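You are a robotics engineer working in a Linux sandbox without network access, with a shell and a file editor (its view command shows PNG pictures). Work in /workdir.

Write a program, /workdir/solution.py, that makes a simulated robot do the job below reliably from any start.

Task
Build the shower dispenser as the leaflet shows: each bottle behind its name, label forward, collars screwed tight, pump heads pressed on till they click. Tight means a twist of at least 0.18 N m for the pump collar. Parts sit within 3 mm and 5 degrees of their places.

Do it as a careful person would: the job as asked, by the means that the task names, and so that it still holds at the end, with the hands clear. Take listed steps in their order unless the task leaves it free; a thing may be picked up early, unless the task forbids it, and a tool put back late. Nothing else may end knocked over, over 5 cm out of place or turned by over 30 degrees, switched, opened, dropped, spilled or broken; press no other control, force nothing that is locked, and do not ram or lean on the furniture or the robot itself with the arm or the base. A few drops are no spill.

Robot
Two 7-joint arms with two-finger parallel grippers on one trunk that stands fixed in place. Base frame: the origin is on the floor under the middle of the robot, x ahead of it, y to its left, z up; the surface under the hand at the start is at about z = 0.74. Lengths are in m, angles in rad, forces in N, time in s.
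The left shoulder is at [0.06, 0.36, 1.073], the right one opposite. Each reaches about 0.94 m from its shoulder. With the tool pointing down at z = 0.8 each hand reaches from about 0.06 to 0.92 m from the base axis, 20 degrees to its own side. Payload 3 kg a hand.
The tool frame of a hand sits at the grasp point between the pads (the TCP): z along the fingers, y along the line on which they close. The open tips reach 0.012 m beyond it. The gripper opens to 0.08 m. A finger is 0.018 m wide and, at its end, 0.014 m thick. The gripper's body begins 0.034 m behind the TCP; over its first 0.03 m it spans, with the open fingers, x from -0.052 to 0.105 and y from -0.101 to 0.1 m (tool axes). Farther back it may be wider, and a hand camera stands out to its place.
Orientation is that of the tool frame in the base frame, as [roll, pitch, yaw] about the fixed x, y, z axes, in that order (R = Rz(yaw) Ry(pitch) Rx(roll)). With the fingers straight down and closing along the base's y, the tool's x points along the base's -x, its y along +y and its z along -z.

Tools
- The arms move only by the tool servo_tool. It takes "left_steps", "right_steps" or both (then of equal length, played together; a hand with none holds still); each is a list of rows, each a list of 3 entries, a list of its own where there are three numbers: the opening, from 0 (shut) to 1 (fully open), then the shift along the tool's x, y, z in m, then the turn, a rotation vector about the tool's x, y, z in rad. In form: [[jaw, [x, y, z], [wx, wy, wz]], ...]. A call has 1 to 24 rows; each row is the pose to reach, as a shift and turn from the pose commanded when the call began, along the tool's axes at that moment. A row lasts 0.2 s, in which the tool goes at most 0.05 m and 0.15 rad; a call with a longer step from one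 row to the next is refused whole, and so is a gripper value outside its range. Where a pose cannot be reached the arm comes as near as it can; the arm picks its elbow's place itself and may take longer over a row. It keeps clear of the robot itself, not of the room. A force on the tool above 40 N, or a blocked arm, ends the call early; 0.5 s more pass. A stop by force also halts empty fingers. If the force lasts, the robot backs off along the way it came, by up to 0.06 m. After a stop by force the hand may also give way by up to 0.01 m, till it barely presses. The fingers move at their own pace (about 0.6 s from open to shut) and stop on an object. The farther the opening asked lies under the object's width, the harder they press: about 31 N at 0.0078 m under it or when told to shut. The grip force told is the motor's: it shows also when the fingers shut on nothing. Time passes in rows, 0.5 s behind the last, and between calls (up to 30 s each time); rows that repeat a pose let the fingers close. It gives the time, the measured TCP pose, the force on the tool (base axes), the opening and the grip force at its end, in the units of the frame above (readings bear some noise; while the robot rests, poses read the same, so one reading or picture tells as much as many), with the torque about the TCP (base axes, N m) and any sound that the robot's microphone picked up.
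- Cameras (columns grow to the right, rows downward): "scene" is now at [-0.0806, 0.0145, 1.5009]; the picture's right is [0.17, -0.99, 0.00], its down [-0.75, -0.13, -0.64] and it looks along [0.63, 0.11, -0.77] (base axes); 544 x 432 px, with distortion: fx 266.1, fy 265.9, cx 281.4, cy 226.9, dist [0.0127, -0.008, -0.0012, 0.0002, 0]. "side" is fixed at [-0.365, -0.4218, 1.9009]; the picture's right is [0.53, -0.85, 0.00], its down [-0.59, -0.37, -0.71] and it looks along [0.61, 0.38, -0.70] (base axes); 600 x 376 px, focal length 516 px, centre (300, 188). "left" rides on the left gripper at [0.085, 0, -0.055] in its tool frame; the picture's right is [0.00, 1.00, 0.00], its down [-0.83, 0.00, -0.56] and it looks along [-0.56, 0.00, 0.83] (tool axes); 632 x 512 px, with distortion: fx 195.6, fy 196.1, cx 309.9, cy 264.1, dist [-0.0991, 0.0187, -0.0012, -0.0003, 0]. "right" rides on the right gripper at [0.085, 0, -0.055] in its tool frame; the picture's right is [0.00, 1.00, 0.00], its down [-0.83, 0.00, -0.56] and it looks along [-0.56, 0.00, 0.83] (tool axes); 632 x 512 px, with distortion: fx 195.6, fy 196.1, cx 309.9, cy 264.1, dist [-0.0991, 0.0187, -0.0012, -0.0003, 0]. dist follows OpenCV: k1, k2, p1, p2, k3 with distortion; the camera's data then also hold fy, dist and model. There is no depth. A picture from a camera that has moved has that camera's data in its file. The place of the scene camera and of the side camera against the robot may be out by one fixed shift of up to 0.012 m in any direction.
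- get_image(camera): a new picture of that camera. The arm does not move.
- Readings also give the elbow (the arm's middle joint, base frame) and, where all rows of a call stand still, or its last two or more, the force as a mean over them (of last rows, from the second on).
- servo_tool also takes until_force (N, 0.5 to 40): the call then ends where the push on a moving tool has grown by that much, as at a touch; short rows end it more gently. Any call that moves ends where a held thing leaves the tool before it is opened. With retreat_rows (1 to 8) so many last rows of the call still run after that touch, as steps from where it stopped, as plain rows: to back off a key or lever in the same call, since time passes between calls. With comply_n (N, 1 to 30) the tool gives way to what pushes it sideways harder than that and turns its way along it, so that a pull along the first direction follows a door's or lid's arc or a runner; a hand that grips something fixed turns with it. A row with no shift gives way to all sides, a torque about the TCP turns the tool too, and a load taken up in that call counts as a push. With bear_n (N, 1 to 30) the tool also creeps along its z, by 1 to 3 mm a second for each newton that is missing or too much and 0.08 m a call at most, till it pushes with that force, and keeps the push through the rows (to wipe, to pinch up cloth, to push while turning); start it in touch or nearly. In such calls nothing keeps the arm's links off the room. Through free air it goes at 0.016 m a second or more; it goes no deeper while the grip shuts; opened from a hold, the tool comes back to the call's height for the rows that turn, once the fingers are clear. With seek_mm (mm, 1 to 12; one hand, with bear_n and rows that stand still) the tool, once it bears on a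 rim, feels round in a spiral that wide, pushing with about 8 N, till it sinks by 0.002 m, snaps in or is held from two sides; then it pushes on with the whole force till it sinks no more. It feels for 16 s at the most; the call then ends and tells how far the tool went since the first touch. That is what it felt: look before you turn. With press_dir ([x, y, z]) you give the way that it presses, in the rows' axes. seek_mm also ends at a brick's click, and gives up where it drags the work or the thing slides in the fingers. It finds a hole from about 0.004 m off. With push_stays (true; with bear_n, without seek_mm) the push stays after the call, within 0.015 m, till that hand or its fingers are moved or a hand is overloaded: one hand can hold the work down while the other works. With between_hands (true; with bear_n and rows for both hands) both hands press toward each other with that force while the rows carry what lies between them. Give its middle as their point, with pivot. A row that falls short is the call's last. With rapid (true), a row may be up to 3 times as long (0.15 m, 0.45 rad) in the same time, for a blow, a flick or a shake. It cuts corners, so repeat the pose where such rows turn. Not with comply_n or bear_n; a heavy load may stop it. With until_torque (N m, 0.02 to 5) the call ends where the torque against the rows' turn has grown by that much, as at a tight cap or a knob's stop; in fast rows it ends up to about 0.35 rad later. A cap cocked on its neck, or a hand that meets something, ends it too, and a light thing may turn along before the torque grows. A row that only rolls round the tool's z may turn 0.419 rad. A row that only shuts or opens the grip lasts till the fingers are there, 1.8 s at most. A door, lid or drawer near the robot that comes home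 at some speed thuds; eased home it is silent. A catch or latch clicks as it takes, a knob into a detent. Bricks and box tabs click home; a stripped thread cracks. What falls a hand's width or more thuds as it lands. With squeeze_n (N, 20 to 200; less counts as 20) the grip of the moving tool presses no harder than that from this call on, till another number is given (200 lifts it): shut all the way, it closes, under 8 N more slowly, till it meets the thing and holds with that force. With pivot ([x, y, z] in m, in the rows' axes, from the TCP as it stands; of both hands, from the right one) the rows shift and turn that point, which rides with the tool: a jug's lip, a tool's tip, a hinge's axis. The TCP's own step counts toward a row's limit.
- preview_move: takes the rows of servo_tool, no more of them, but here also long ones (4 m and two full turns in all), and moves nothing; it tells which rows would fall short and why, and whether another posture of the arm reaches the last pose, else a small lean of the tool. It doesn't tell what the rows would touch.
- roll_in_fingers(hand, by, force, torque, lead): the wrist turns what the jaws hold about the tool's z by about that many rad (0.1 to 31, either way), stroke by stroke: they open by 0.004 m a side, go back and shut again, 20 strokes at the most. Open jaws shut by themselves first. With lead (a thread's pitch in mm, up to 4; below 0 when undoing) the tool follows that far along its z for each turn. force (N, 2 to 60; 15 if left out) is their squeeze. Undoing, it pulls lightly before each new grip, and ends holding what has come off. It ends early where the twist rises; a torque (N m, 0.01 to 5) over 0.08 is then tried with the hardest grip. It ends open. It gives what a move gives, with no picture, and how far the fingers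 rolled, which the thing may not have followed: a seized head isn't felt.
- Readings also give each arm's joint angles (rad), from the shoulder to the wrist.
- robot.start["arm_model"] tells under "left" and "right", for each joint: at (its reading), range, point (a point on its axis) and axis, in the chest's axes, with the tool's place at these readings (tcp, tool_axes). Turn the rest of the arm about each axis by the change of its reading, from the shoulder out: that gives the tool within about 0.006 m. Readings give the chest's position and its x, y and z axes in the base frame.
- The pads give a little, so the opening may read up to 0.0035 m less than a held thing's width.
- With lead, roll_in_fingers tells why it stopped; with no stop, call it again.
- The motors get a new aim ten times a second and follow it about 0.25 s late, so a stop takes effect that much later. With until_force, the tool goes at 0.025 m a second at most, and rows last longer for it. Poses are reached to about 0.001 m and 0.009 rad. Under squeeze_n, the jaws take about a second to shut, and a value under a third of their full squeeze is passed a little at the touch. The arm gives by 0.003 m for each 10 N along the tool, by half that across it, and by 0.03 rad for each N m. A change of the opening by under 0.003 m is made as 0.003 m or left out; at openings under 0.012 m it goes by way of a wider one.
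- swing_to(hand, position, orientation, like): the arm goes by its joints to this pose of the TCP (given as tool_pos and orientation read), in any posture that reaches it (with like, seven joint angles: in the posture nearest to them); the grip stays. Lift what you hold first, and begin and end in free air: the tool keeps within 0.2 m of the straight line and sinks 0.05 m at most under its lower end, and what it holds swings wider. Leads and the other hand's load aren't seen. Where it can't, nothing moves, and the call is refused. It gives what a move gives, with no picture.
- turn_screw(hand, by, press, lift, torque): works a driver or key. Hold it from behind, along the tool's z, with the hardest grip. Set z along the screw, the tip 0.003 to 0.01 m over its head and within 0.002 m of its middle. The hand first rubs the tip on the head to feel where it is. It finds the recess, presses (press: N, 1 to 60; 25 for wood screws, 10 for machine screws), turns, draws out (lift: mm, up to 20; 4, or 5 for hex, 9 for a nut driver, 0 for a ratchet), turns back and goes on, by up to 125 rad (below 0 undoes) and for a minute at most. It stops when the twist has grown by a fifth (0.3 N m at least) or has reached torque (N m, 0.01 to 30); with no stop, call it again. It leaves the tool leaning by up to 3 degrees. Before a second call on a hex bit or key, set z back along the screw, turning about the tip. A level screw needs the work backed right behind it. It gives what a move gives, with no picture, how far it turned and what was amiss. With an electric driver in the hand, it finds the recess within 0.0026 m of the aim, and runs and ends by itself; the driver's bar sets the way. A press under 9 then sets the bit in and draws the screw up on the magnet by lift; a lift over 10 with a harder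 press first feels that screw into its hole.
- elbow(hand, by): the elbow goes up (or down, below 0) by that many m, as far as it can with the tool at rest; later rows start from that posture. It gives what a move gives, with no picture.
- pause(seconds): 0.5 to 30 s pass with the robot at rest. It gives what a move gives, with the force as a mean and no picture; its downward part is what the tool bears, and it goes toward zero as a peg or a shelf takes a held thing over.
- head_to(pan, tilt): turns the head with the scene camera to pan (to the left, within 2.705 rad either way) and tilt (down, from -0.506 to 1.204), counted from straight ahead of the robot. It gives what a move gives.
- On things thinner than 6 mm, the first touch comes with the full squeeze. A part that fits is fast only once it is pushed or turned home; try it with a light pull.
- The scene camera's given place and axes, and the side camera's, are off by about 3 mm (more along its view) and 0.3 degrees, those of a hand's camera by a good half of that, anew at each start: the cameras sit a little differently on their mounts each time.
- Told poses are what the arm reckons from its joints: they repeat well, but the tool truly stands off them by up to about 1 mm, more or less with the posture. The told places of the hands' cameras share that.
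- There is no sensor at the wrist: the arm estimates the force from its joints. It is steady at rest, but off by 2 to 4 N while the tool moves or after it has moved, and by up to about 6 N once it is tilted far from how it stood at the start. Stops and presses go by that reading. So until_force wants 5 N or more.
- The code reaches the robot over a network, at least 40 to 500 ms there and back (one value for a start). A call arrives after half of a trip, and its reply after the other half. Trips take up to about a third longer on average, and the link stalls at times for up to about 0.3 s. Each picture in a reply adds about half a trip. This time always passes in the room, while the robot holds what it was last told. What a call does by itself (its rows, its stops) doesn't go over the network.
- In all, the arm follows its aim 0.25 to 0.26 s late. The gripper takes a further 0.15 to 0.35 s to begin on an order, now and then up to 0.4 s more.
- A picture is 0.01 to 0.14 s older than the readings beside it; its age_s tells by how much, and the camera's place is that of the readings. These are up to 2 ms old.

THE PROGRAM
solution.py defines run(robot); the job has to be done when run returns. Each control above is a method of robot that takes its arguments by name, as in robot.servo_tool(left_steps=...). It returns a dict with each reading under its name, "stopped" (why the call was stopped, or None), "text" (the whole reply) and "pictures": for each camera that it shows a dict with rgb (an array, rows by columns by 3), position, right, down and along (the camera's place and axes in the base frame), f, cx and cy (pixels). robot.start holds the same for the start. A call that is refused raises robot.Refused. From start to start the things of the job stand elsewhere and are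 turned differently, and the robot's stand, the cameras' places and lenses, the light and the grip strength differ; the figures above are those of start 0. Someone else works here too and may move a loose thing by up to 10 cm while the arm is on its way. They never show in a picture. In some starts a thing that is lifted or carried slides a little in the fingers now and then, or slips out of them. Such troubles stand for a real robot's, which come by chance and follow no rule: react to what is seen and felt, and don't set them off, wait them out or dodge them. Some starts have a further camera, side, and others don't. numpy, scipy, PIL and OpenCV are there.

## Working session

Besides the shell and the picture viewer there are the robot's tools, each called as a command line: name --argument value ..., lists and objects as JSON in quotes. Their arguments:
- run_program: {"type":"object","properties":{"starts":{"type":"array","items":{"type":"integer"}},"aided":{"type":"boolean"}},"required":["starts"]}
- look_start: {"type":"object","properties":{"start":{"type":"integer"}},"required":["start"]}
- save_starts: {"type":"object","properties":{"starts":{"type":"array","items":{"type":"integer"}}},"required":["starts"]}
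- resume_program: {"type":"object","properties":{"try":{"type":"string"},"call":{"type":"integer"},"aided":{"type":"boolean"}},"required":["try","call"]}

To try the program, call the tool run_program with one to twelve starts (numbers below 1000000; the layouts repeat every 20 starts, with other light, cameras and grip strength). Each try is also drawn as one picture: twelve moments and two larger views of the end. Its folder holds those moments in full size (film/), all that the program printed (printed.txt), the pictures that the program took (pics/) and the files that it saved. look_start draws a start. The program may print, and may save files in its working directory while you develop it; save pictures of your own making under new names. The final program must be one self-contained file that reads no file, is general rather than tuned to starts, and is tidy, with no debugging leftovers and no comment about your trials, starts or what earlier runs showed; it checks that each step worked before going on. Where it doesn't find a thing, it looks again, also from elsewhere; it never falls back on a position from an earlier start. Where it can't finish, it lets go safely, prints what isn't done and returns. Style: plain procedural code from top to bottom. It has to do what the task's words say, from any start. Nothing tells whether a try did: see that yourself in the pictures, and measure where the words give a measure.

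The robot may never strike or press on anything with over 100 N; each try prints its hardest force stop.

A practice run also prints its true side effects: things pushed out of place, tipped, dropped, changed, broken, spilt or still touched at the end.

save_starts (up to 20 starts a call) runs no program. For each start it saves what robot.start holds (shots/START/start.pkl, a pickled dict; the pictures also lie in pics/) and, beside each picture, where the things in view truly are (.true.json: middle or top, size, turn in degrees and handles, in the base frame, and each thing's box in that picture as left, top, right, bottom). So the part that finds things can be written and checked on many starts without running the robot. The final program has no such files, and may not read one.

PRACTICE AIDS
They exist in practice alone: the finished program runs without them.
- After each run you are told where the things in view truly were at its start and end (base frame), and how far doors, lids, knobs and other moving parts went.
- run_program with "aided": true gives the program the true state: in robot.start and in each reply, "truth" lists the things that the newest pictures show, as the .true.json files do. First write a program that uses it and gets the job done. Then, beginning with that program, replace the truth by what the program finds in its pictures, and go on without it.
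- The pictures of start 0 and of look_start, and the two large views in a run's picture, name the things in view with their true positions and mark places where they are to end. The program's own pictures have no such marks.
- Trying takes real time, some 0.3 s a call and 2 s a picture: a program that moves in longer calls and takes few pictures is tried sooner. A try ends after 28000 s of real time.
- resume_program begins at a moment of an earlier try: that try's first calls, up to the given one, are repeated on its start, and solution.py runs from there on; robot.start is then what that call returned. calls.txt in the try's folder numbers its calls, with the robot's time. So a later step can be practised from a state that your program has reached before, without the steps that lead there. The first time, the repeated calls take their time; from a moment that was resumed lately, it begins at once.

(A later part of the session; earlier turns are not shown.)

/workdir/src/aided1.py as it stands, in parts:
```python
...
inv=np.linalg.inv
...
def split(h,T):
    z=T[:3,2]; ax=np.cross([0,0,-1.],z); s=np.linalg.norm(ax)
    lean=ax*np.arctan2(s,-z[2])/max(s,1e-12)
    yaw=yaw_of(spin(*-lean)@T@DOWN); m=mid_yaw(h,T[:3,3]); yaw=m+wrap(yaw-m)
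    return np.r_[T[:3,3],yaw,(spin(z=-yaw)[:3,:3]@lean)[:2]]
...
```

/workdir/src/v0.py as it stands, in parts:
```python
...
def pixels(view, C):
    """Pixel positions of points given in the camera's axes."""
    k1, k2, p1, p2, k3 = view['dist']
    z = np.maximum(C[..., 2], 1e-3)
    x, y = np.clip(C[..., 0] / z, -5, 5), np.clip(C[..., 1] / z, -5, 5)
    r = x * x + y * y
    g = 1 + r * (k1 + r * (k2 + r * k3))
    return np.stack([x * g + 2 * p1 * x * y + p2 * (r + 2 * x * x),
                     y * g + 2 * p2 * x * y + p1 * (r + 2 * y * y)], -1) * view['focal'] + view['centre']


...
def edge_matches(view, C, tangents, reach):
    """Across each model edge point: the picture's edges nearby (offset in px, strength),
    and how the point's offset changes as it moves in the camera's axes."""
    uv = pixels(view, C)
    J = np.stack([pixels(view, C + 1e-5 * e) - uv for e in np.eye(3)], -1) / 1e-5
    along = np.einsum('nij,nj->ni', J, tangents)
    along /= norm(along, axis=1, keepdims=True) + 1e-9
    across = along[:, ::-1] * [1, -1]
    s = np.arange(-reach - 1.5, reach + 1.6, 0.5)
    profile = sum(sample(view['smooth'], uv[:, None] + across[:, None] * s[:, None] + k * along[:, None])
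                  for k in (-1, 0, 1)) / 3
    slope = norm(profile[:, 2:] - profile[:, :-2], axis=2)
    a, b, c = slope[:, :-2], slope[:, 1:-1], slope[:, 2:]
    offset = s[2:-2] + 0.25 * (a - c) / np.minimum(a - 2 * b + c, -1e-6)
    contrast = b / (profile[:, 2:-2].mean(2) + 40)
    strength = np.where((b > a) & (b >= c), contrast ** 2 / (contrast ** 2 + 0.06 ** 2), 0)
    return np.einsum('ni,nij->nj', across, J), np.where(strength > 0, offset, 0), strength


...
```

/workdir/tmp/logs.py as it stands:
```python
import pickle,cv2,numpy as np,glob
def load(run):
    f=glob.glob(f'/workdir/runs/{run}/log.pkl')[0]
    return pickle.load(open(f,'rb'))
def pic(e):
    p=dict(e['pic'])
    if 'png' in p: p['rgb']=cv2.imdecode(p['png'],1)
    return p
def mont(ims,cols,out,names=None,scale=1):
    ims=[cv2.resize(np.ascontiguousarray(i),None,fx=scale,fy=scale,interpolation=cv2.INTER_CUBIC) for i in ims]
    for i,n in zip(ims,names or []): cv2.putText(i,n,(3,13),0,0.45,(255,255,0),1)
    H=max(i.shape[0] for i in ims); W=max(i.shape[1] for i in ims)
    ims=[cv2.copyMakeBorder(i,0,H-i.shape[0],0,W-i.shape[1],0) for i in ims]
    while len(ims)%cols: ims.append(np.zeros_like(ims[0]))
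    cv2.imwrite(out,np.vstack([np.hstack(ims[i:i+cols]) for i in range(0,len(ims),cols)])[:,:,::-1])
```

View /workdir/tmp/a.png

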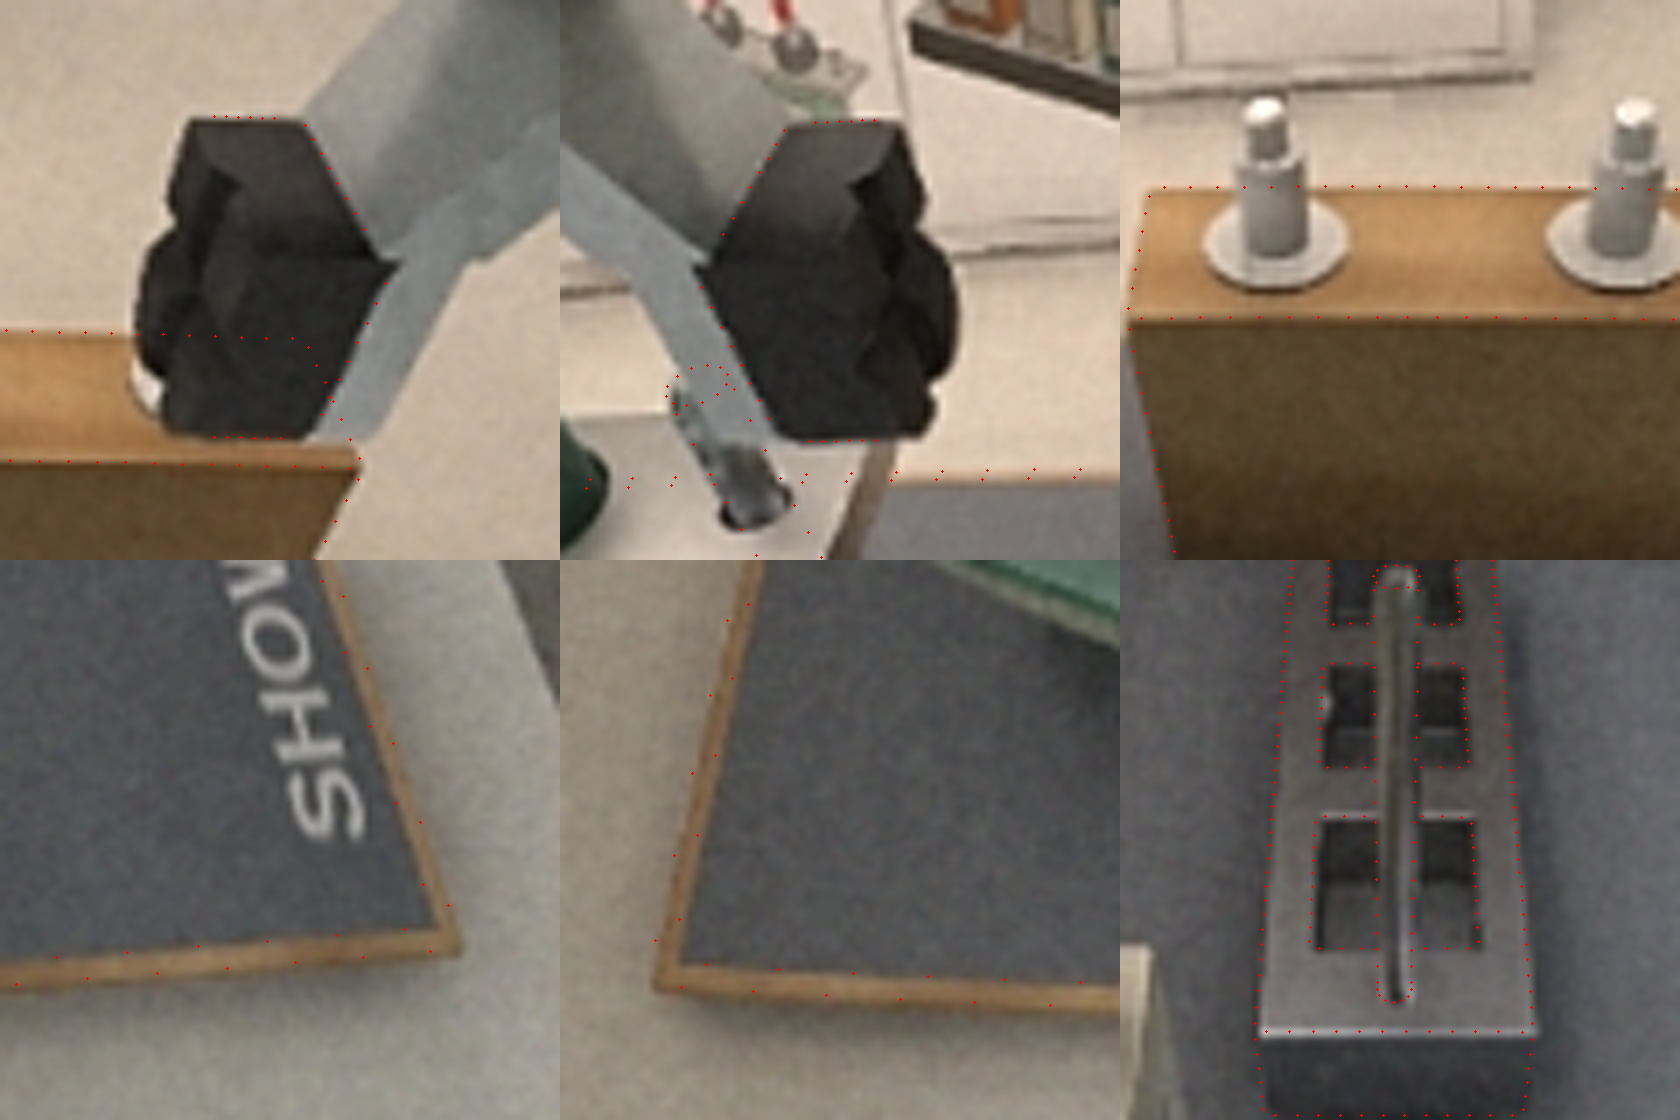

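```bash
cd /workdir/tmp; cat > t5.py <<'E'
from vis import *
L=load('013_start33'); P=[e for e in L if 'pic' in e]
ims=[]
for tag in('pump lifted','pump near','pump left','collar around','collar near','screwed','head around','head near','head left','bottle near','bar near','screw hover'):
    e=[e for e in P if e['tag']==tag][-1]
    ims.append(pic(e)['rgb'][(175 if 'near' in tag or 'lift' in tag or 'around' in tag else 150):,235:385][:200][::-1,::-1])
mont(ims,6,'a.png',scale=2.1)
E
python t5.py
```

```text
(no output)
```

View /workdir/tmp/a.png

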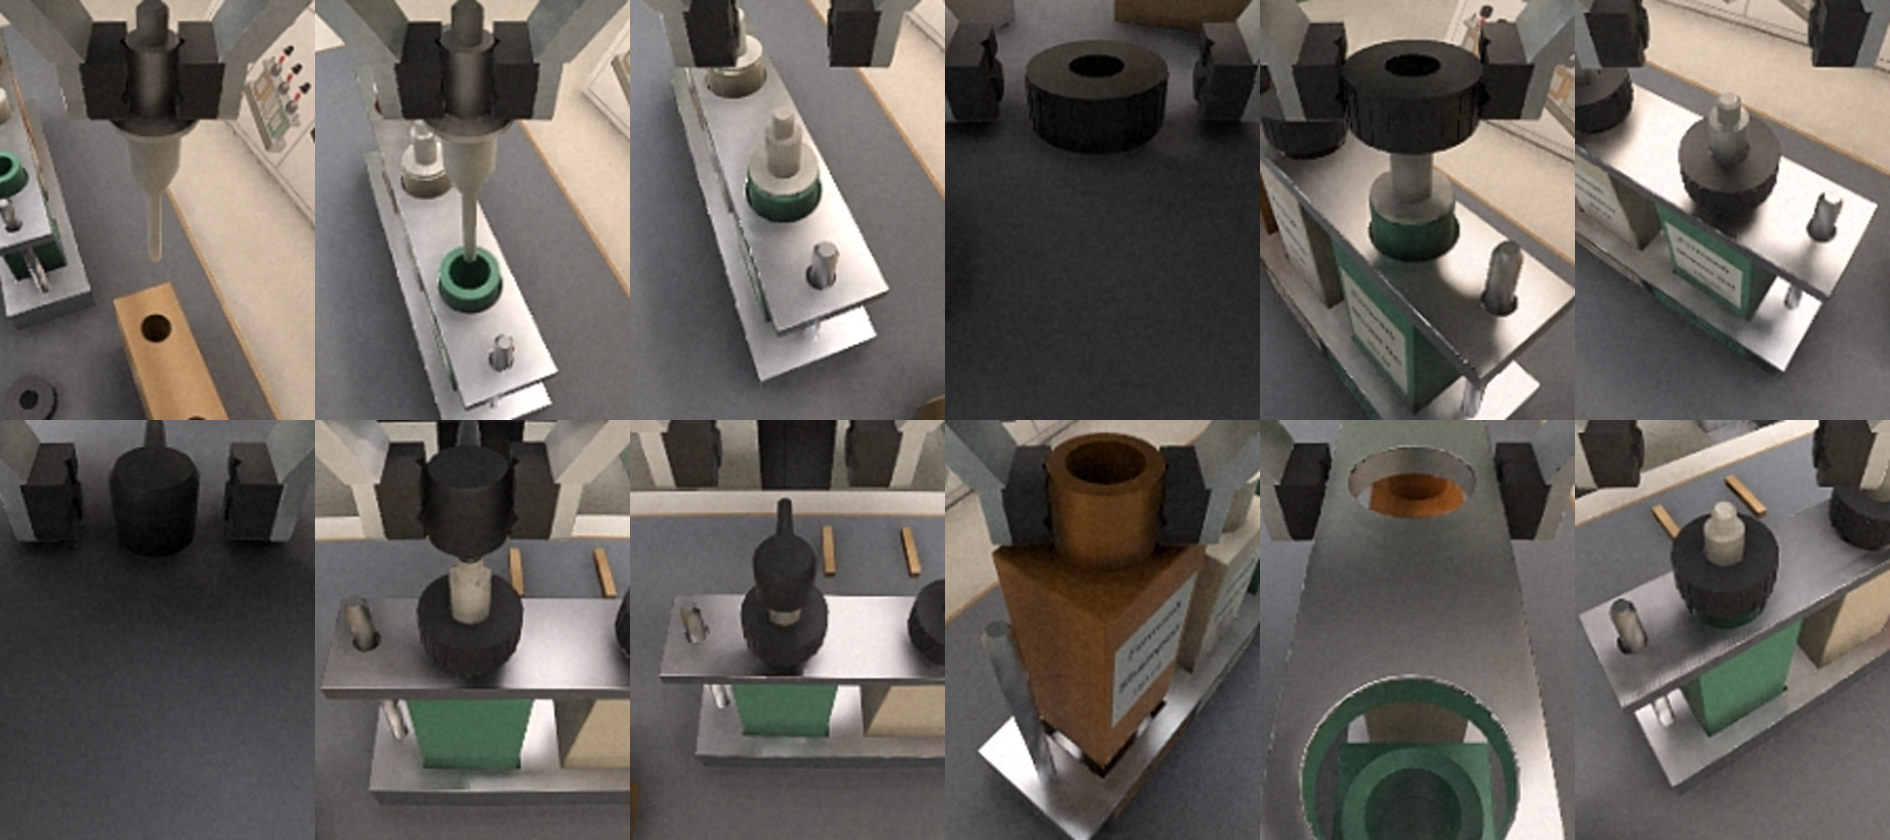

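```bash
cd /workdir/src; cat > a_base.py <<'E'
"""Builds the shower dispenser as its leaflet shows.

Order of work: three bottles into the caddy, the locking bar over their necks, three pumps,
three collars screwed tight, three pump heads pressed on.

Everything is found by laying models of the parts on the edges in the hand cameras' pictures.
Poses are 4 x 4 matrices in the base frame. The kit frame lies on the board under the middle of
the caddy, with the name plates toward -x. A part's frame lies in the middle of its foot, with
its label or spout toward -x.
"""
from itertools import product
from types import SimpleNamespace

import cv2
import numpy as np
from numpy.linalg import inv, norm
from scipy.spatial.transform import Rotation

DEG = np.pi / 180
HANDS = ('left', 'right')
SIDE = {'left': 1, 'right': -1}
DOWN = np.diag([-1.0, 1.0, -1.0, 1.0])

# What the program knows at present: the robot, its last reply, the kit, the parts, the hands.
world = SimpleNamespace()


class Trouble(Exception):
    """A step did not go as it should."""


# ---------------------------------------------------------------- poses and solids

def shift(x=0.0, y=0.0, z=0.0):
    T = np.eye(4)
    T[:3, 3] = x, y, z
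    return T


def spin(x=0.0, y=0.0, z=0.0):
    T = np.eye(4)
    T[:3, :3] = cv2.Rodrigues(np.array([x, y, z], float))[0]
    return T


def twist(d):
    return shift(*d[:3]) @ spin(*d[3:])


def untwist(T):
    return np.r_[T[:3, 3], Rotation.from_matrix(T[:3, :3]).as_rotvec()]


def apply(T, P):
    return P @ T[:3, :3].T + T[:3, 3]


def wrap(angle):
    return (angle + np.pi) % (2 * np.pi) - np.pi


def yaw_of(T):
    return np.arctan2(T[1, 0], T[0, 0])


def lean_of(T):
    return np.arccos(np.clip(T[2, 2], -1, 1))


def grid(*axes):
    return np.stack(np.meshgrid(*axes, indexing='ij'), -1).reshape(-1, len(axes))


def span(reach, step):
    return step * np.arange(-round(reach / step), round(reach / step) + 1)


def box(x, y, z0, z1, at=np.eye(4)):
    """A solid is (is it round, pose of its middle, half sizes)."""
    return False, at @ shift(z=(z0 + z1) / 2), np.array([x, y, z1 - z0]) / 2


def rod(diameter, z0, z1, at=np.eye(4)):
    return True, at @ shift(z=(z0 + z1) / 2), np.array([diameter, diameter, z1 - z0]) / 2


def placed(solids, T):
    return [(is_round, T @ middle, half) for is_round, middle, half in solids]


def line_points(a, b, step):
    """Rows of point and tangent along a line."""
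    a, b = np.array(a, float), np.array(b, float)
    n = max(1, round(norm(b - a) / step))
    points = a + np.outer((np.arange(n) + 0.5) / n, b - a)
    return np.hstack([points, np.tile((b - a) / norm(b - a), (n, 1))])


def carried(T, edges):
    return np.hstack([apply(T, edges[:, :3]), edges[:, 3:] @ T[:3, :3].T])


def rims(solid, step):
    """Points and tangents on the sharp edges of a solid; a flat one has a single rim."""
    is_round, T, (a, b, c) = solid
    levels = (c, -c) if c else (0,)
    if is_round:
        t = np.linspace(0, 2 * np.pi, max(10, int(2 * np.pi * a / step)), endpoint=False)
        lines = [np.c_[a * np.cos(t), a * np.sin(t), 0 * t + z, -np.sin(t), np.cos(t), 0 * t] for z in levels]
    else:
        corners = [(a, b), (-a, b), (-a, -b), (a, -b)]
        lines = [line_points((*corners[i - 1], z), (*corners[i], z), step) for i in range(4) for z in levels]
        lines += [line_points((x, y, -c), (x, y, c), step) for x, y in corners if c]
    return carried(T, np.vstack(lines))


def flanks(solid, eye, step):
    """Points and tangents on the two lines that bound a rod as seen from eye."""
    _, T, (radius, _, c) = solid
    x, y, _ = (eye - T[:3, 3]) @ T[:3, :3]
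    aside = np.arccos(min(1, radius / max(np.hypot(x, y), 1e-9)))
    feet = [(radius * np.cos(t), radius * np.sin(t)) for t in np.arctan2(y, x) + np.array([aside, -aside])]
    return carried(T, np.vstack([line_points((*foot, -c), (*foot, c), step) for foot in feet]))


def hidden(P, eye, solids, grow):
    """Which points have one of the solids between them and the eye."""
    out = np.zeros(len(P), bool)
    for is_round, T, half in solids:
        half = half + grow
        p = (P - T[:3, 3]) @ T[:3, :3]
        d = (eye - T[:3, 3]) @ T[:3, :3] - p + 1e-12
        t0, t1 = (-half - p) / d, (half - p) / d
        enter, leave = np.minimum(t0, t1).max(1), np.maximum(t0, t1).min(1)
        if is_round:
            a, b = (d[:, :2] ** 2).sum(1), (p[:, :2] * d[:, :2]).sum(1)
            root = np.sqrt(np.maximum(b * b - a * ((p[:, :2] ** 2).sum(1) - half[0] ** 2), 0))
            enter, leave = np.maximum(enter, (-b - root) / a), np.minimum(leave, (-b + root) / a)
        out |= np.maximum(enter, 0) < np.minimum(leave, 1)
    return out


def model(solids, marks, step):
    """A shape: its solids, and the points on their rims and on further flat marks."""
    return dict(solids=solids, step=step, edges=np.vstack([rims(s, step) for s in solids + marks]))
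E
cat > b_shapes.py <<'E'


# ---------------------------------------------------------------- the kit and the hand

SLOTS = (-0.068, 0.0, 0.068)
POSTS = (-0.105, 0.105)
BOARD = box(0.319, 0.699, -0.012, 0, shift(-0.03))
CADDY = box(0.062, 0.236, 0, 0.0297)
RACK = box(0.036, 0.1696, 0, 0.0798, shift(0.06, -0.24))
KIT = model([BOARD, CADDY, RACK] + [rod(0.0078, 0.0297, 0.13, shift(0, y)) for y in POSTS],
            [box(0.3126, 0.6926, 0, 0, shift(-0.03))]
            + [box(0.0395, 0.0476, 0.0297, 0.0297, shift(0, y)) for y in SLOTS], 0.006)
SHAPES = {
    'bottle': model([box(0.038, 0.046, 0, 0.0945), rod(0.026, 0.0945, 0.116)],
                    [rod(0.017, 0.116, 0.116)], 0.003),
    'bar': model([box(0.0397, 0.2355, 0, 0.008)],
                 [rod(0.0289, 0.008, 0.008, shift(0, y)) for y in SLOTS]
                 + [rod(0.0092, 0.008, 0.008, shift(0, y)) for y in POSTS], 0.004),
    'pump': model([rod(0.005, 0, 0.046), rod(0.014, 0.046, 0.076), rod(0.025, 0.076, 0.078),
                   rod(0.0115, 0.078, 0.096), rod(0.007, 0.096, 0.104)], [], 0.002),
    'collar': model([rod(0.034, 0, 0.014)], [rod(0.013, 0.014, 0.014)], 0.002),
    'head': model([rod(0.0205, 0, 0.018), rod(0.006, 0.009, 0.027, shift(z=0.014) @ spin(y=-np.pi / 2))],
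                  [], 0.002),
}

# The outline of one black finger pad as the hand's camera sees it, from the pad's gripping face.
PAD = np.vstack([line_points(a, b, 0.0005) for a, b in (
    ((-0.009, 0.002, -0.0054), (-0.009, 0.0065, -0.0054)),
    ((0.009, 0.002, 0.0092), (0.009, 0.007, 0.0092)),
    ((-0.007, 0.008, -0.006), (0.006, 0.008, -0.006)),
    ((0.0089, 0.0094, -0.004), (0.0089, 0.0093, 0.007)))])


def pad_edges(opening):
    edges = carried(shift(y=opening / 2), PAD)
    return np.vstack([edges, edges * [1, -1, 1, 1, -1, 1]])


def hand_solids(opening):
    """What of the hand can stand in its own camera's way."""
    tips = [box(0.019, 0.015, -0.0065, 0.0095, shift(y=s * (opening / 2 + 0.007))) for s in (1, -1)]
    roots = [box(0.022, 0.024, -0.04, -0.003, shift(y=s * (opening / 2 + 0.019))) for s in (1, -1)]
    return tips + roots + [box(0.05, 0.22, -0.1, -0.029)]
E
cat > c_vision.py <<'E'


# ---------------------------------------------------------------- edges in pictures

COARSE = ((8, (4, 3, 2)), (5, (2, 1.5, 1)), (3, (1, 0.7, 0.6)), (2, (0.6, 0.6)))
FINE = COARSE[1:]


def camera_pose(picture):
    T = shift(*picture['position'])
    axes = np.array([picture['right'], picture['down'], picture['along']]).T
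    T[:3, :3] = Rotation.from_matrix(axes).as_matrix()
    return T


def make_view(picture, hand, tool, opening):
    """A picture with its camera, and a field of its edges' directions as doubled angles."""
    smooth = cv2.GaussianBlur(np.asarray(picture['rgb'], np.float32), (0, 0), 0.7)
    gx, gy = (cv2.Sobel(smooth, -1, dx, 1 - dx, scale=1 / 8) for dx in (1, 0))
    xx, yy, xy = (gx * gx).sum(2), (gy * gy).sum(2), (gx * gy).sum(2)
    field = np.dstack([yy - xx, -2 * xy]) / (xx + yy + faint(smooth.mean(2)) ** 2)[..., None]
    view = dict(hand=hand, tool=tool, opening=opening, smooth=smooth, dist=[float(k) for k in picture['dist']],
                focal=np.float32([picture['f'], picture['fy']]), centre=np.float32([picture['cx'], picture['cy']]))
    for solid in hand_solids(opening):
        corners = pixels(view, apply(inv(world.mount[hand]), rims(solid, 0.005)[:, :3]))
        cv2.fillConvexPoly(field, cv2.convexHull(np.clip(corners, -2000, 2000).astype(np.int32)), (0, 0))
    view['field'] = cv2.GaussianBlur(field, (0, 0), 1.0)
    return view


def faint(brightness):
    """The slope at which an edge counts half."""
    return 0.05 * brightness + 1.2


def camera_of(view):
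    return view['tool'] @ world.mount[view['hand']]


def pixels(view, C):
    """Pixel positions of points given in the camera's axes."""
    k1, k2, p1, p2, k3 = view['dist']
    z = np.maximum(C[..., 2], 1e-3)
    x, y = np.clip(C[..., 0] / z, -4, 4), np.clip(C[..., 1] / z, -4, 4)
    r = x * x + y * y
    g = 1 + r * (k1 + r * (k2 + r * k3))
    return np.stack([x * g + 2 * p1 * x * y + p2 * (r + 2 * x * x),
                     y * g + 2 * p2 * x * y + p1 * (r + 2 * y * y)], -1) * view['focal'] + view['centre']


def sample(image, uv):
    return cv2.remap(image, uv.astype(np.float32), None, cv2.INTER_LINEAR)


def in_sight(P, view, blockers):
    """Which points the picture shows, past the hand itself and the given solids."""
    camera = camera_of(view)
    C = apply(inv(camera), P)
    uv = pixels(view, C)
    inside = (C[:, 2] > 0.02) & (uv > 8).all(1) & (uv < np.array(view['smooth'].shape[1::-1]) - 9).all(1)
    fingers = placed(hand_solids(view['opening']), view['tool'])
    return inside & ~hidden(P, camera[:3, 3], blockers + fingers, 0.0004)


def outline(shape, pose, eye):
    """The edges that a shape turns toward the eye."""
    eye = apply(inv(pose), eye)
    edges = np.vstack([shape['edges']] + [flanks(s, eye, shape['step']) for s in shape['solids'] if s[0]])
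    return carried(pose, edges[~hidden(edges[:, :3], eye, shape['solids'], -0.0002)])


def shown_edges(shape, pose, view, blockers):
    edges = outline(shape, pose, camera_of(view)[:3, 3])
    return edges[in_sight(edges[:, :3], view, blockers)]


def matches(view, edges, reach):
    """For each model point: how a shift of it moves it across its edge (px per m), and the
    offsets (px) and strengths of the picture's edges on that cross line."""
    camera = camera_of(view)
    C = apply(inv(camera), edges[:, :3])
    uv = pixels(view, C)
    J = np.stack([pixels(view, C + 1e-5 * axis) - uv for axis in camera[:3, :3]], -1) / 1e-5
    along = np.einsum('nij,nj->ni', J, edges[:, 3:])
    along /= norm(along, axis=1, keepdims=True) + 1e-9
    across = along[:, ::-1] * [1, -1]
    s = np.arange(-reach - 1.0, reach + 1.1, 0.5)
    line = uv[:, None] + across[:, None] * s[:, None]
    profile = sum(sample(view['smooth'], line + k * along[:, None]) for k in (-1, 0, 1)) / 3
    slope = norm(profile[:, 2:] - profile[:, :-2], axis=2)
    a, b, c = slope[:, :-2], slope[:, 1:-1], slope[:, 2:]
    peak = (b > a) & (b >= c)
    offset = peak * (s[2:-2] + 0.25 * (a - c) / np.minimum(a - 2 * b + c, -1e-6))
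    strength = peak * b ** 2 / (b ** 2 + faint(profile[:, 2:-2].mean(2)) ** 2)
    return np.einsum('ni,nij->nj', across, J), offset, strength


def levers(frame, edges, rate):
    """How the points' offsets change with a small shift and turn in the axes of frame."""
    rate = rate @ frame[:3, :3]
    return np.hstack([rate, np.cross(apply(inv(frame), edges[:, :3]), rate)])


def settle(rows, sigma, gone, spreads):
    """The robust least squares step that lays model points on picture edges, held back by a
    prior of width sigma, and how well each point then lies on an edge."""
    J, offset, strength = (np.vstack(part) for part in zip(*rows))
    stiffness = 1 / np.square(sigma)
    step = np.zeros(len(sigma))
    for spread in spreads:
        weight = strength * np.exp(-0.5 * ((offset - (J @ step)[:, None]) / spread) ** 2)
        total = weight.sum(1)
        A = J * (total / (total + 0.15))[:, None]
        target = (weight * offset).sum(1) / (total + 1e-9)
        step = np.linalg.solve(A.T @ J + np.diag(stiffness), A.T @ target - stiffness * gone)
    return step, weight.max(1)


def fit(shape, pose, views, blockers, frame, sigma, schedule=FINE):
    """Moves pose, within sigma in the axes of frame, till the shape lies on the pictures' edges.
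    Gives the pose, the share of shown edges that the pictures bear out, and their length."""
    gone = np.zeros(6)
    for reach, spreads in schedule:
        rows = []
        for view in views:
            edges = shown_edges(shape, pose, view, blockers)
            if len(edges):
                rate, offset, strength = matches(view, edges, reach)
                rows.append((levers(frame, edges, rate), offset, strength))
        if not rows:
            return pose, 0.0, 0.0
        step, support = settle(rows, sigma, gone, spreads)
        pose = frame @ twist(step) @ inv(frame) @ pose
        frame = frame @ twist(step)
        gone += step
    return pose, support.mean(), len(support) * shape['step']


def sweep(shape, pose, shifts, view):
    """How well the shape's edges lie along the picture's at each shift from pose."""
    camera = camera_of(view)
    edges = outline(shape, pose, camera[:3, 3])
    edges = carried(inv(camera), edges[::1 + len(edges) // 90])
    along = pixels(view, edges[:, :3] + 1e-4 * edges[:, 3:]) - pixels(view, edges[:, :3])
    angle = 2 * np.arctan2(along[:, 1], along[:, 0])
    C = np.float32(edges[:, None, :3]) + np.float32(shifts @ camera[:3, :3])
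    field = sample(view['field'], pixels(view, C))
    return (np.cos(angle) @ field[..., 0] + np.sin(angle) @ field[..., 1]) / len(edges)


def search(shape, turns, spots, views, count, apart, cell=0.07):
    """The best poses among all turns at all spots, no two nearer than apart."""
    cells = np.unique((spots - spots.min(0)) // cell, axis=0, return_inverse=True)[1].ravel()
    scores = np.zeros((len(turns), len(spots)))
    for index in range(cells.max() + 1):
        members = cells == index
        middle = spots[members].mean(0)
        for i, turn in enumerate(turns):
            scores[i, members] = sum(sweep(shape, shift(*middle) @ turn, spots[members] - middle, view)
                                     for view in views)
    best, poses = scores.max(0), []
    while len(poses) < count and best.max() > 0:
        j = best.argmax()
        poses.append(shift(*spots[j]) @ turns[scores[:, j].argmax()])
        best[norm(spots - spots[j], axis=1) <= apart] = 0
    return poses


# ---------------------------------------------------------------- the kit and the cameras

def solids_of(things):
    return [s for t in things if t.pose is not None for s in placed(SHAPES[t.kind]['solids'], t.pose)]


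def blockers_for(thing):
    return placed(KIT['solids'], world.kit) + solids_of(t for t in world.things if t is not thing)


def find_kit(views):
    """The kit's pose on the table, or None."""
    turns = [spin(z=yaw) for yaw in span(30 * DEG, 3 * DEG)]
    spots = grid(np.arange(0.4, 0.92, 0.008), span(0.36, 0.008), [0.752])
    fits = [fit(KIT, pose, views, [], pose, [0.02, 0.02, 0.005, 1e-5, 1e-5, 0.05], COARSE)
            for pose in search(KIT, turns, spots, views, 4, 0.012, 0.2)]
    pose, support, _ = max(fits, key=lambda f: f[1], default=(None, 0, 0))
    return pose if support > 0.3 else None


def calibrate(hand, views, kit_sigma):
    """Finds how the camera really sits on the hand, from its own pads and from the kit."""
    sigma = np.r_[0.002, 0.002, 0.004, 0.004, 0.004, 0.004, [kit_sigma] * 3, 1e-5, 1e-5, 5 * kit_sigma]
    gone = np.zeros(12)
    for reach, spreads in ((10, (6, 5, 4)),) + COARSE + COARSE[-1:]:
        rows = []
        for view in views:
            kit_edges = shown_edges(KIT, world.kit, view, solids_of(world.things))
            pads = carried(view['tool'], pad_edges(view['opening']))
            for edges, on_kit in ((kit_edges, 1), (pads, 0)):
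                rate, offset, strength = matches(view, edges, reach)
                J = np.hstack([-levers(camera_of(view), edges, rate), on_kit * levers(world.kit, edges, rate)])
                rows.append((J, offset, strength))
        step, support = settle(rows, sigma, gone, spreads)
        world.mount[hand] = world.mount[hand] @ twist(step[:6])
        world.kit = world.kit @ twist(step[6:])
        gone += step
    return support.mean()


def align(view):
    """Takes the arm's small error of place out of a view, by the kit that it shows."""
    kit, _, _ = fit(KIT, world.kit, [view], solids_of(world.things), view['tool'],
                    [0.0005] * 3 + [0.0015] * 3, COARSE[2:])
    correction = world.kit @ inv(kit)
    view['tool'] = correction @ view['tool']
    return correction
E
cd ../tmp; cat > h.py <<'E'
import sys,os,pickle,time,glob
os.environ.setdefault('OPENBLAS_NUM_THREADS','1')
sys.path[:0]=['/workdir/tmp']
from logs import load,pic,mont
for f in sorted(glob.glob('/workdir/src/[a-z]_*.py')): exec(compile(open(f).read(),f,'exec'),globals())
cv2.setNumThreads(1)
np.set_printoptions(precision=2,suppress=True,linewidth=200)
def mk(e):
    p=pic(e); v=make_view(p,e['hand'],e['T'],e['opening']); v['rgb']=p['rgb']; v['tag']=e['tag']; return v
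def kit_true(L):
    C=[t for e in L if 'pic' in e for t in e['truth'] if t['name']=='locking bar'][0]['centre']; return shift(C[0]+.14,C[1],.752)
def told(L): return {h:[inv(e['T'])@camera_pose(e['pic']) for e in L if 'pic' in e and e['hand']==h][0] for h in HANDS}
def draw(v,Es,crop=None,scale=3,pad=12):
    uvs=[pixels(v,apply(inv(camera_of(v)),E[:,:3])) for E in Es]; uv=np.vstack(uvs)
    if crop is None: crop=np.r_[np.maximum(uv.min(0)-pad,0),np.minimum(uv.max(0)+pad,[632,512])].astype(int)
    x0,y0,x1,y1=crop; im=cv2.resize(v['rgb'][y0:y1,x0:x1],None,fx=scale,fy=scale,interpolation=cv2.INTER_CUBIC)
    for uv,col in zip(uvs,[(255,0,0),(0,255,255),(255,255,0),(0,255,0),(255,0,255)]*9):
        for p in (uv-[x0,y0]+0.5)*scale-0.5: cv2.circle(im,(int(round(p[0])),int(round(p[1]))),1 if scale>1.5 else 0,col,-1)
    return im[::-1,::-1]
NAME={'bottle':'bottle','bar':'locking bar','pump':'dispenser pump','collar':'pump collar','head':'pump head'}
def true_things(truth):
    out=[]
    for e in truth:
        for k,n in NAME.items():
            if n in e['name']:
                T=shift(e['centre'][0],e['centre'][1],e['foot_top_z'][0])@spin(z=(e['yaw']+90)*DEG)
                out.append(SimpleNamespace(kind=k,name=e['name'],pose=T@shift(0.0085) if k=='head' else T,tilt=e['tilt']))
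    return out
E
cat > t6.py <<'E'
from h import *
B=pickle.load(open('ba.pkl','rb'))
for s in range(20):
    st=pickle.load(open(f'/workdir/shots/{s}/start.pkl','rb')); world.things=[]; world.mount={}; V=[]
    for h in HANDS:
        T=shift(*st[h+'_tool_pos']); T[:3,:3]=Rotation.from_euler('xyz',st[h+'_orientation']).as_matrix()
        world.mount[h]=inv(T)@camera_pose(st['pictures'][h]); V.append(make_view(st['pictures'][h],h,T,st[h+'_opening']))
    tj=__import__('json').load(open(glob.glob(f'/workdir/shots/{s}/pics/*scene.true.json')[0])); tj=tj if isinstance(tj,list) else tj[[k for k in tj if isinstance(tj[k],list)][0]]
    C=[t for t in tj if t['name']=='locking bar'][0]; C=C.get('centre') or C.get('middle')
    t0=time.time(); K=find_kit(V); 
    print(s,None if K is None else (untwist(inv(shift(C[0]+.14,C[1],.752))@K)*1000,'%.2f'%fit(KIT,K,V,[],K,[1e-5]*6)[1]),'%.1fs'%(time.time()-t0),flush=True)
for s in (28,29,31,32,33,34,35,37,40):
    L=load(f'013_start{s}'); K=kit_true(L); world.mount=told(L); world.things=[]; world.kit=K@twist([.003,-.003,.002,0,0,.005])
    for h,sig in(('left',.005),('right',.0005)):
        V=[mk(e) for e in L if 'pic' in e and e['hand']==h and e['tag'].startswith('survey')][:3]
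        sup=calibrate(h,V,sig)
        print(s,h,'%.2f'%sup,'tcp err',untwist(B['mount'][s,h]@inv(world.mount[h]))*1000,'kit',untwist(inv(K)@world.kit)[[0,1,2,5]]*1000)
E
python t6.py
```

```text
0 (array([ 2.13, -0.82, -1.64,  0.  , -0.  , -2.53]), '0.57') 2.1s
1 (array([ 2.45, -2.9 , -0.29, -0.  ,  0.  ,  0.01]), '0.52') 2.1s
2 (array([-1.47, -2.93, -2.38, -0.  ,  0.  ,  0.6 ]), '0.57') 2.0s
3 (array([-2.2 , -1.23, -1.63, -0.  ,  0.  ,  0.08]), '0.50') 1.9s
4 (array([ 0.92, -2.77, -2.34,  0.  , -0.  , -0.37]), '0.62') 2.0s
5 (array([ 0.72, -1.16, -2.86, -0.  ,  0.  , -0.65]), '0.59') 2.0s
6 (array([ 0.38, -1.55, -2.67, -0.  ,  0.  , -0.24]), '0.57') 2.0s
7 (array([ 4.34,  0.61, -4.66,  0.  , -0.  , -0.78]), '0.54') 2.0s
8 (array([-1.64, -1.46, -2.95,  0.  , -0.  , -2.07]), '0.43') 2.0s
9 (array([ 1.  , -0.59, -1.63, -0.  , -0.  , -3.27]), '0.52') 2.0s
10 (array([-0.44, -3.63, -2.36, -0.  ,  0.  ,  0.61]), '0.47') 2.0s
11 (array([-3.24, -0.08, -2.32,  0.  ,  0.  , -1.85]), '0.55') 2.0s
12 (array([-3.5 , -2.88,  0.98, -0.  ,  0.  ,  0.48]), '0.55') 2.0s
13 (array([ 2.24, -2.9 , -1.56, -0.  , -0.  , -4.91]), '0.53') 2.0s
14 (array([-0.76, -1.61, -1.16, -0.  , -0.  , -1.31]), '0.52') 2.0s
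15 (array([ 0.43, -1.01, -2.54,  0.  ,  0.  ,  2.78]), '0.53') 2.0s
16 (array([ 2.41, -2.23, -5.06, -0.  , -0.  ,  1.23]), '0.52') 2.1s
17 (array([ 0.22, -0.82, -1.57,  0.  , -0.  , -2.53]), '0.60') 2.0s
18 (array([ 0.92, -3.  , -1.64, -0.  ,  0.  ,  0.35]), '0.66') 2.0s
19 (array([-0.31, -3.52,  0.51,  0.  ,  0.  , -4.43]), '0.50') 2.0s
28 left 0.67 tcp err [-0.1   0.03 -1.38 -0.53 -0.59  2.03] kit [ 0.14  0.07 -0.63  1.71]
28 right 0.55 tcp err [-0.02  0.06 -1.28 -0.39  3.19  0.68] kit [ 0.37 -0.24 -0.27  0.37]
29 left 0.67 tcp err [ 0.01  0.05 -0.02  1.57  1.01  1.23] kit [ 0.51 -0.4  -0.1   1.47]
29 right 0.58 tcp err [ 0.02 -0.01 -0.02  0.35  0.69 -0.13] kit [ 0.25 -0.18 -0.23 -0.07]
31 left 0.66 tcp err [ 0.08  0.03 -0.11  0.32 -0.86 -0.18] kit [-0.38 -0.65 -1.02  0.04]
31 right 0.52 tcp err [ 0.17 -0.06 -0.08  0.46  0.4  -0.64] kit [-0.41  0.8   0.08  1.17]
32 left 0.70 tcp err [-0.1   0.01 -1.6  -1.35 -1.9  -0.25] kit [-0.9   0.16 -0.89  0.59]
32 right 0.57 tcp err [ 0.07  0.   -0.09 -0.03 -0.66 -0.11] kit [ 0.3  -0.51 -0.17  0.1 ]
33 left 0.69 tcp err [-0.04 -0.01 -0.06  0.45 -2.14  0.72] kit [-0.23  0.87 -0.93  1.7 ]
33 right 0.62 tcp err [ 0.08 -0.02 -0.03  0.33  0.21  1.33] kit [-0.19  0.49 -0.07  2.57]
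34 left 0.64 tcp err [ 0.03 -0.   -0.06  1.06 -1.35 -0.96] kit [-0.2  -0.09 -0.6  -0.41]
34 right 0.61 tcp err [ 0.09 -0.03 -0.05 -0.15 -0.76 -2.02] kit [ 0.42 -0.34 -0.51 -0.89]
35 left 0.68 tcp err [-0.01  0.01  0.01  0.84 -0.13  0.89] kit [ 0.16 -0.07 -0.22  0.56]
35 right 0.59 tcp err [ 0.06 -0.03 -0.02  0.95  1.04 -0.25] kit [ 0.02  0.18 -0.23  0.54]
37 left 0.67 tcp err [-0.06 -0.   -0.02  0.   -1.1   1.07] kit [ 0.03  0.4  -0.45  1.69]
37 right 0.56 tcp err [ 0.1  -0.02 -0.05  0.66  1.14  0.33] kit [-0.06  0.4  -0.09  1.24]
40 left 0.66 tcp err [-0.04  0.03 -1.14  0.73 -2.03  0.64] kit [-0.2   0.03 -0.71  1.03]
40 right 0.62 tcp err [ 0.11 -0.03 -0.03  0.07 -0.42  0.87] kit [0.33 0.33 0.18 0.88]
```

```bash
cd /workdir/tmp; cat > geo.py <<'E'
from h import *
PAR={'bottle':dict(a=.038,b=.046,h=.0945,n=.026,top=.116,bore=.017),
 'pump':dict(t=.005,z1=.044,d1=.010,z2=.052,d2=.014,z3=.068,d3=.016,f0=.076,f=.025,f1=.078,b=.0115,b1=.096,s=.007,top=.104),
 'collar':dict(d=.034,h=.014,hole=.013,z0=0.),
 'head':dict(d=.0205,h=.018,s=.006,l=.027,z=.014,z0=0.)}
def build(k,p):
    if k=='bottle': return model([box(p['a'],p['b'],0,p['h']),rod(p['n'],p['h'],p['top'])],[rod(p['bore'],p['top'],p['top'])],.003)
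    if k=='pump': return model([rod(p['t'],0,p['z1']),rod(p['d1'],p['z1'],p['z2']),rod(p['d2'],p['z2'],p['z3']),rod(p['d3'],p['z3'],p['f0']),rod(p['f'],p['f0'],p['f1']),rod(p['b'],p['f1'],p['b1']),rod(p['s'],p['b1'],p['top'])],[],.00213)
    if k=='collar': return model([rod(p['d'],p['z0'],p['h'])],[rod(p['hole'],p['h'],p['h'])],.00213)
    if k=='head': return model([rod(p['d'],p['z0'],p['h']),rod(p['s'],.009,p['l'],shift(z=p['z'])@spin(y=-np.pi/2))],[],.00213)
items=[]; MOUNT={}
for s in (28,29,31,32,33,34,35,37,40):
    L=load(f'013_start{s}'); world.kit=kit_true(L); world.mount=told(L); world.things=[]
    for h in HANDS: calibrate(h,[mk(e) for e in L if 'pic' in e and e['hand']==h and e['tag'].startswith('survey')][:3],1e-5)
    MOUNT[s]=dict(world.mount)
    for e in L:
        if 'pic' not in e: continue
        k,_,tag=e['tag'].partition(' ')
        if k not in PAR or tag not in('hover','around','near','left'): continue
        world.things=[t for t in true_things(e['truth']) if t.tilt<2]; v=mk(e); align(v)
        c=[t for t in world.things if t.kind==k]
        if not c: continue
        t=min(c,key=lambda t:norm(t.pose[:2,3]-e['T'][:2,3]))
        v.pop('field'); v['smooth']=v['smooth'].astype(np.float16); v['rgb']=None
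        items.append(dict(s=s,k=k,tag=tag,v=v,pose=t.pose,bl=blockers_for(t)))
pickle.dump(MOUNT,open('mount.pkl','wb'))
print(len(items))
for k,p in PAR.items():
    names=list(p); p0=dict(p)
    for it in range(7):
        sh=build(k,p); sh2=[build(k,{**p,n:p[n]+1e-7}) for n in names]
        H=np.eye(len(names))/.002**2; b=-np.array([p[n]-p0[n] for n in names])/.002**2; sup={}
        for I in items:
            if I['k']!=k: continue
            world.mount=MOUNT[I['s']]; v=dict(I['v']); v['smooth']=v['smooth'].astype(np.float32)
            sig=np.array([.002,.002,.0005 if I['tag'] in('near','left') else .0002,.005,.005,.05])
            pose,su,ln=fit(sh,I['pose'],[v],I['bl'],I['pose'],sig,COARSE[2:])
            if not ln: continue
            sup.setdefault(I['tag'],[]).append(su)
            eye=apply(inv(pose),camera_of(v)[:3,3]); al=lambda s_:np.vstack([s_['edges']]+[flanks(q,eye,s_['step']) for q in s_['solids'] if q[0]])
            E=al(sh); m=~hidden(E[:,:3],eye,sh['solids'],-.0002)&in_sight(apply(pose,E[:,:3]),v,I['bl'])
            if not m.any(): continue
            Ew=carried(pose,E[m]); rate,off,st=matches(v,Ew,3); sp=1.5 if it<2 else .9 if it<4 else .6
            w=st*np.exp(-.5*(off/sp)**2); tot=w.sum(1); r=(w*off).sum(1)/(tot+1e-9); W=tot/(tot+.15)
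            try: Jg=np.stack([((al(q)[m,:3]-E[m,:3])@pose[:3,:3].T*rate).sum(1)/1e-7 for q in sh2],1)
            except Exception: continue
            Jp=levers(pose,Ew,rate); gone=untwist(inv(I['pose'])@pose)
            A=(Jp*W[:,None]).T@Jp+np.diag(1/sig**2); C=(Jg*W[:,None]).T@Jp
            H+=(Jg*W[:,None]).T@Jg-C@np.linalg.solve(A,C.T); b+=(Jg*W[:,None]).T@r-C@np.linalg.solve(A,(Jp*W[:,None]).T@r-gone/sig**2)
        d=np.linalg.solve(H,b)*1.3
        for n,x in zip(names,d): p[n]+=x
        if it in(0,6): print(k,{n:round(float(p[n])*1000,2) for n in names},{t:round(float(np.mean(x)),2) for t,x in sup.items()},flush=True)
E
time python geo.py
```

```text
425
bottle {'a': 37.25, 'b': 45.14, 'h': 94.94, 'n': 25.85, 'top': 116.36, 'bore': 17.53} {'hover': 0.65, 'around': 0.63, 'near': 0.65, 'left': 0.69}
bottle {'a': 37.38, 'b': 45.4, 'h': 94.78, 'n': 25.91, 'top': 116.22, 'bore': 17.48} {'hover': 0.68, 'around': 0.67, 'near': 0.7, 'left': 0.72}
pump {'t': 4.61, 'z1': 43.13, 'd1': 8.1, 'z2': 51.97, 'd2': 14.74, 'z3': 67.38, 'd3': 16.28, 'f0': 76.44, 'f': 25.34, 'f1': 77.56, 'b': 11.8, 'b1': 95.68, 's': 6.67, 'top': 103.39} {'hover': 0.71, 'around': 0.68, 'near': 0.49, 'left': 0.62}
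pump {'t': 4.68, 'z1': 45.65, 'd1': 8.46, 'z2': 53.68, 'd2': 15.1, 'z3': 66.42, 'd3': 15.93, 'f0': 77.77, 'f': 25.19, 'f1': 77.77, 'b': 11.78, 'b1': 95.92, 's': 6.87, 'top': 103.06} {'hover': 0.78, 'around': 0.8, 'near': 0.58, 'left': 0.63}
collar {'d': 33.73, 'h': 14.23, 'hole': 12.86, 'z0': 0.35} {'hover': 0.78, 'around': 0.77, 'near': 0.82, 'left': 0.74}
collar {'d': 33.74, 'h': 14.23, 'hole': 12.92, 'z0': 0.34} {'hover': 0.78, 'around': 0.78, 'near': 0.83, 'left': 0.75}
head {'d': 19.96, 'h': 17.59, 's': 5.64, 'l': 27.01, 'z': 13.81, 'z0': -0.08} {'hover': 0.57, 'around': 0.5, 'near': 0.51, 'left': 0.58}
head {'d': 20.24, 'h': 17.44, 's': 5.09, 'l': 27.38, 'z': 13.88, 'z0': 0.38} {'hover': 0.64, 'around': 0.59, 'near': 0.57, 'left': 0.67}
real	1m16.551s
user	1m13.690s
sys	0m1.889s
```

```bash
cd /workdir/tmp; python - <<'E'
s=open('/workdir/src/b_shapes.py').read()
a=s.index("SHAPES = {"); b=s.index("# The outline of one")
s=s[:a]+'''SHAPES = {
    'bottle': model([box(0.0374, 0.0454, 0, 0.0948), rod(0.0259, 0.0948, 0.1162)],
                    [rod(0.0175, 0.1162, 0.1162)], 0.003),
    'bar': model([box(0.0397, 0.2355, 0, 0.008)],
                 [rod(0.0289, 0.008, 0.008, shift(0, y)) for y in SLOTS]
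                 + [rod(0.0092, 0.008, 0.008, shift(0, y)) for y in POSTS], 0.004),
    'pump': model([rod(0.0047, 0, 0.05), rod(0.0152, 0.053, 0.077), rod(0.0252, 0.0772, 0.0778),
                   rod(0.0118, 0.0778, 0.0959), rod(0.0069, 0.0959, 0.1031)], [], 0.002),
    'collar': model([rod(0.0337, 0.0003, 0.0142)], [rod(0.0129, 0.0142, 0.0142)], 0.002),
    'head': model([rod(0.0202, 0.0003, 0.0175), rod(0.0052, 0.009, 0.0274, shift(z=0.0139) @ spin(y=-np.pi / 2))],
                  [], 0.002),
}

'''+s[b:]
open('/workdir/src/b_shapes.py','w').write(s)
E
cat > t7.py <<'E'
from h import *
MOUNT=pickle.load(open('mount.pkl','rb')); ims=[]
for s in(33,35):
  L=load(f'013_start{s}'); world.kit=kit_true(L); world.mount=MOUNT[s]
  for tag in('pump around','pump near','pump left','head hover','head near','head left'):
    e=[e for e in L if e.get('tag')==tag][0]; k=tag.split()[0]
    world.things=true_things(e['truth']); v=mk(e); align(v)
    t=min([t for t in world.things if t.kind==k],key=lambda t:norm(t.pose[:2,3]-e['T'][:2,3]))
    p,su,ln=fit(SHAPES[k],t.pose,[v],blockers_for(t),t.pose,[.002,.002,.0005,.005,.005,.05])
    im=draw(v,[shown_edges(SHAPES[k],p,v,blockers_for(t))],scale=5 if tag!='pump near' else 3.5,pad=5); ims.append(im[:480,:310])
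mont(ims,6,'a.png')
E
python t7.py
```

```text
(no output)
```

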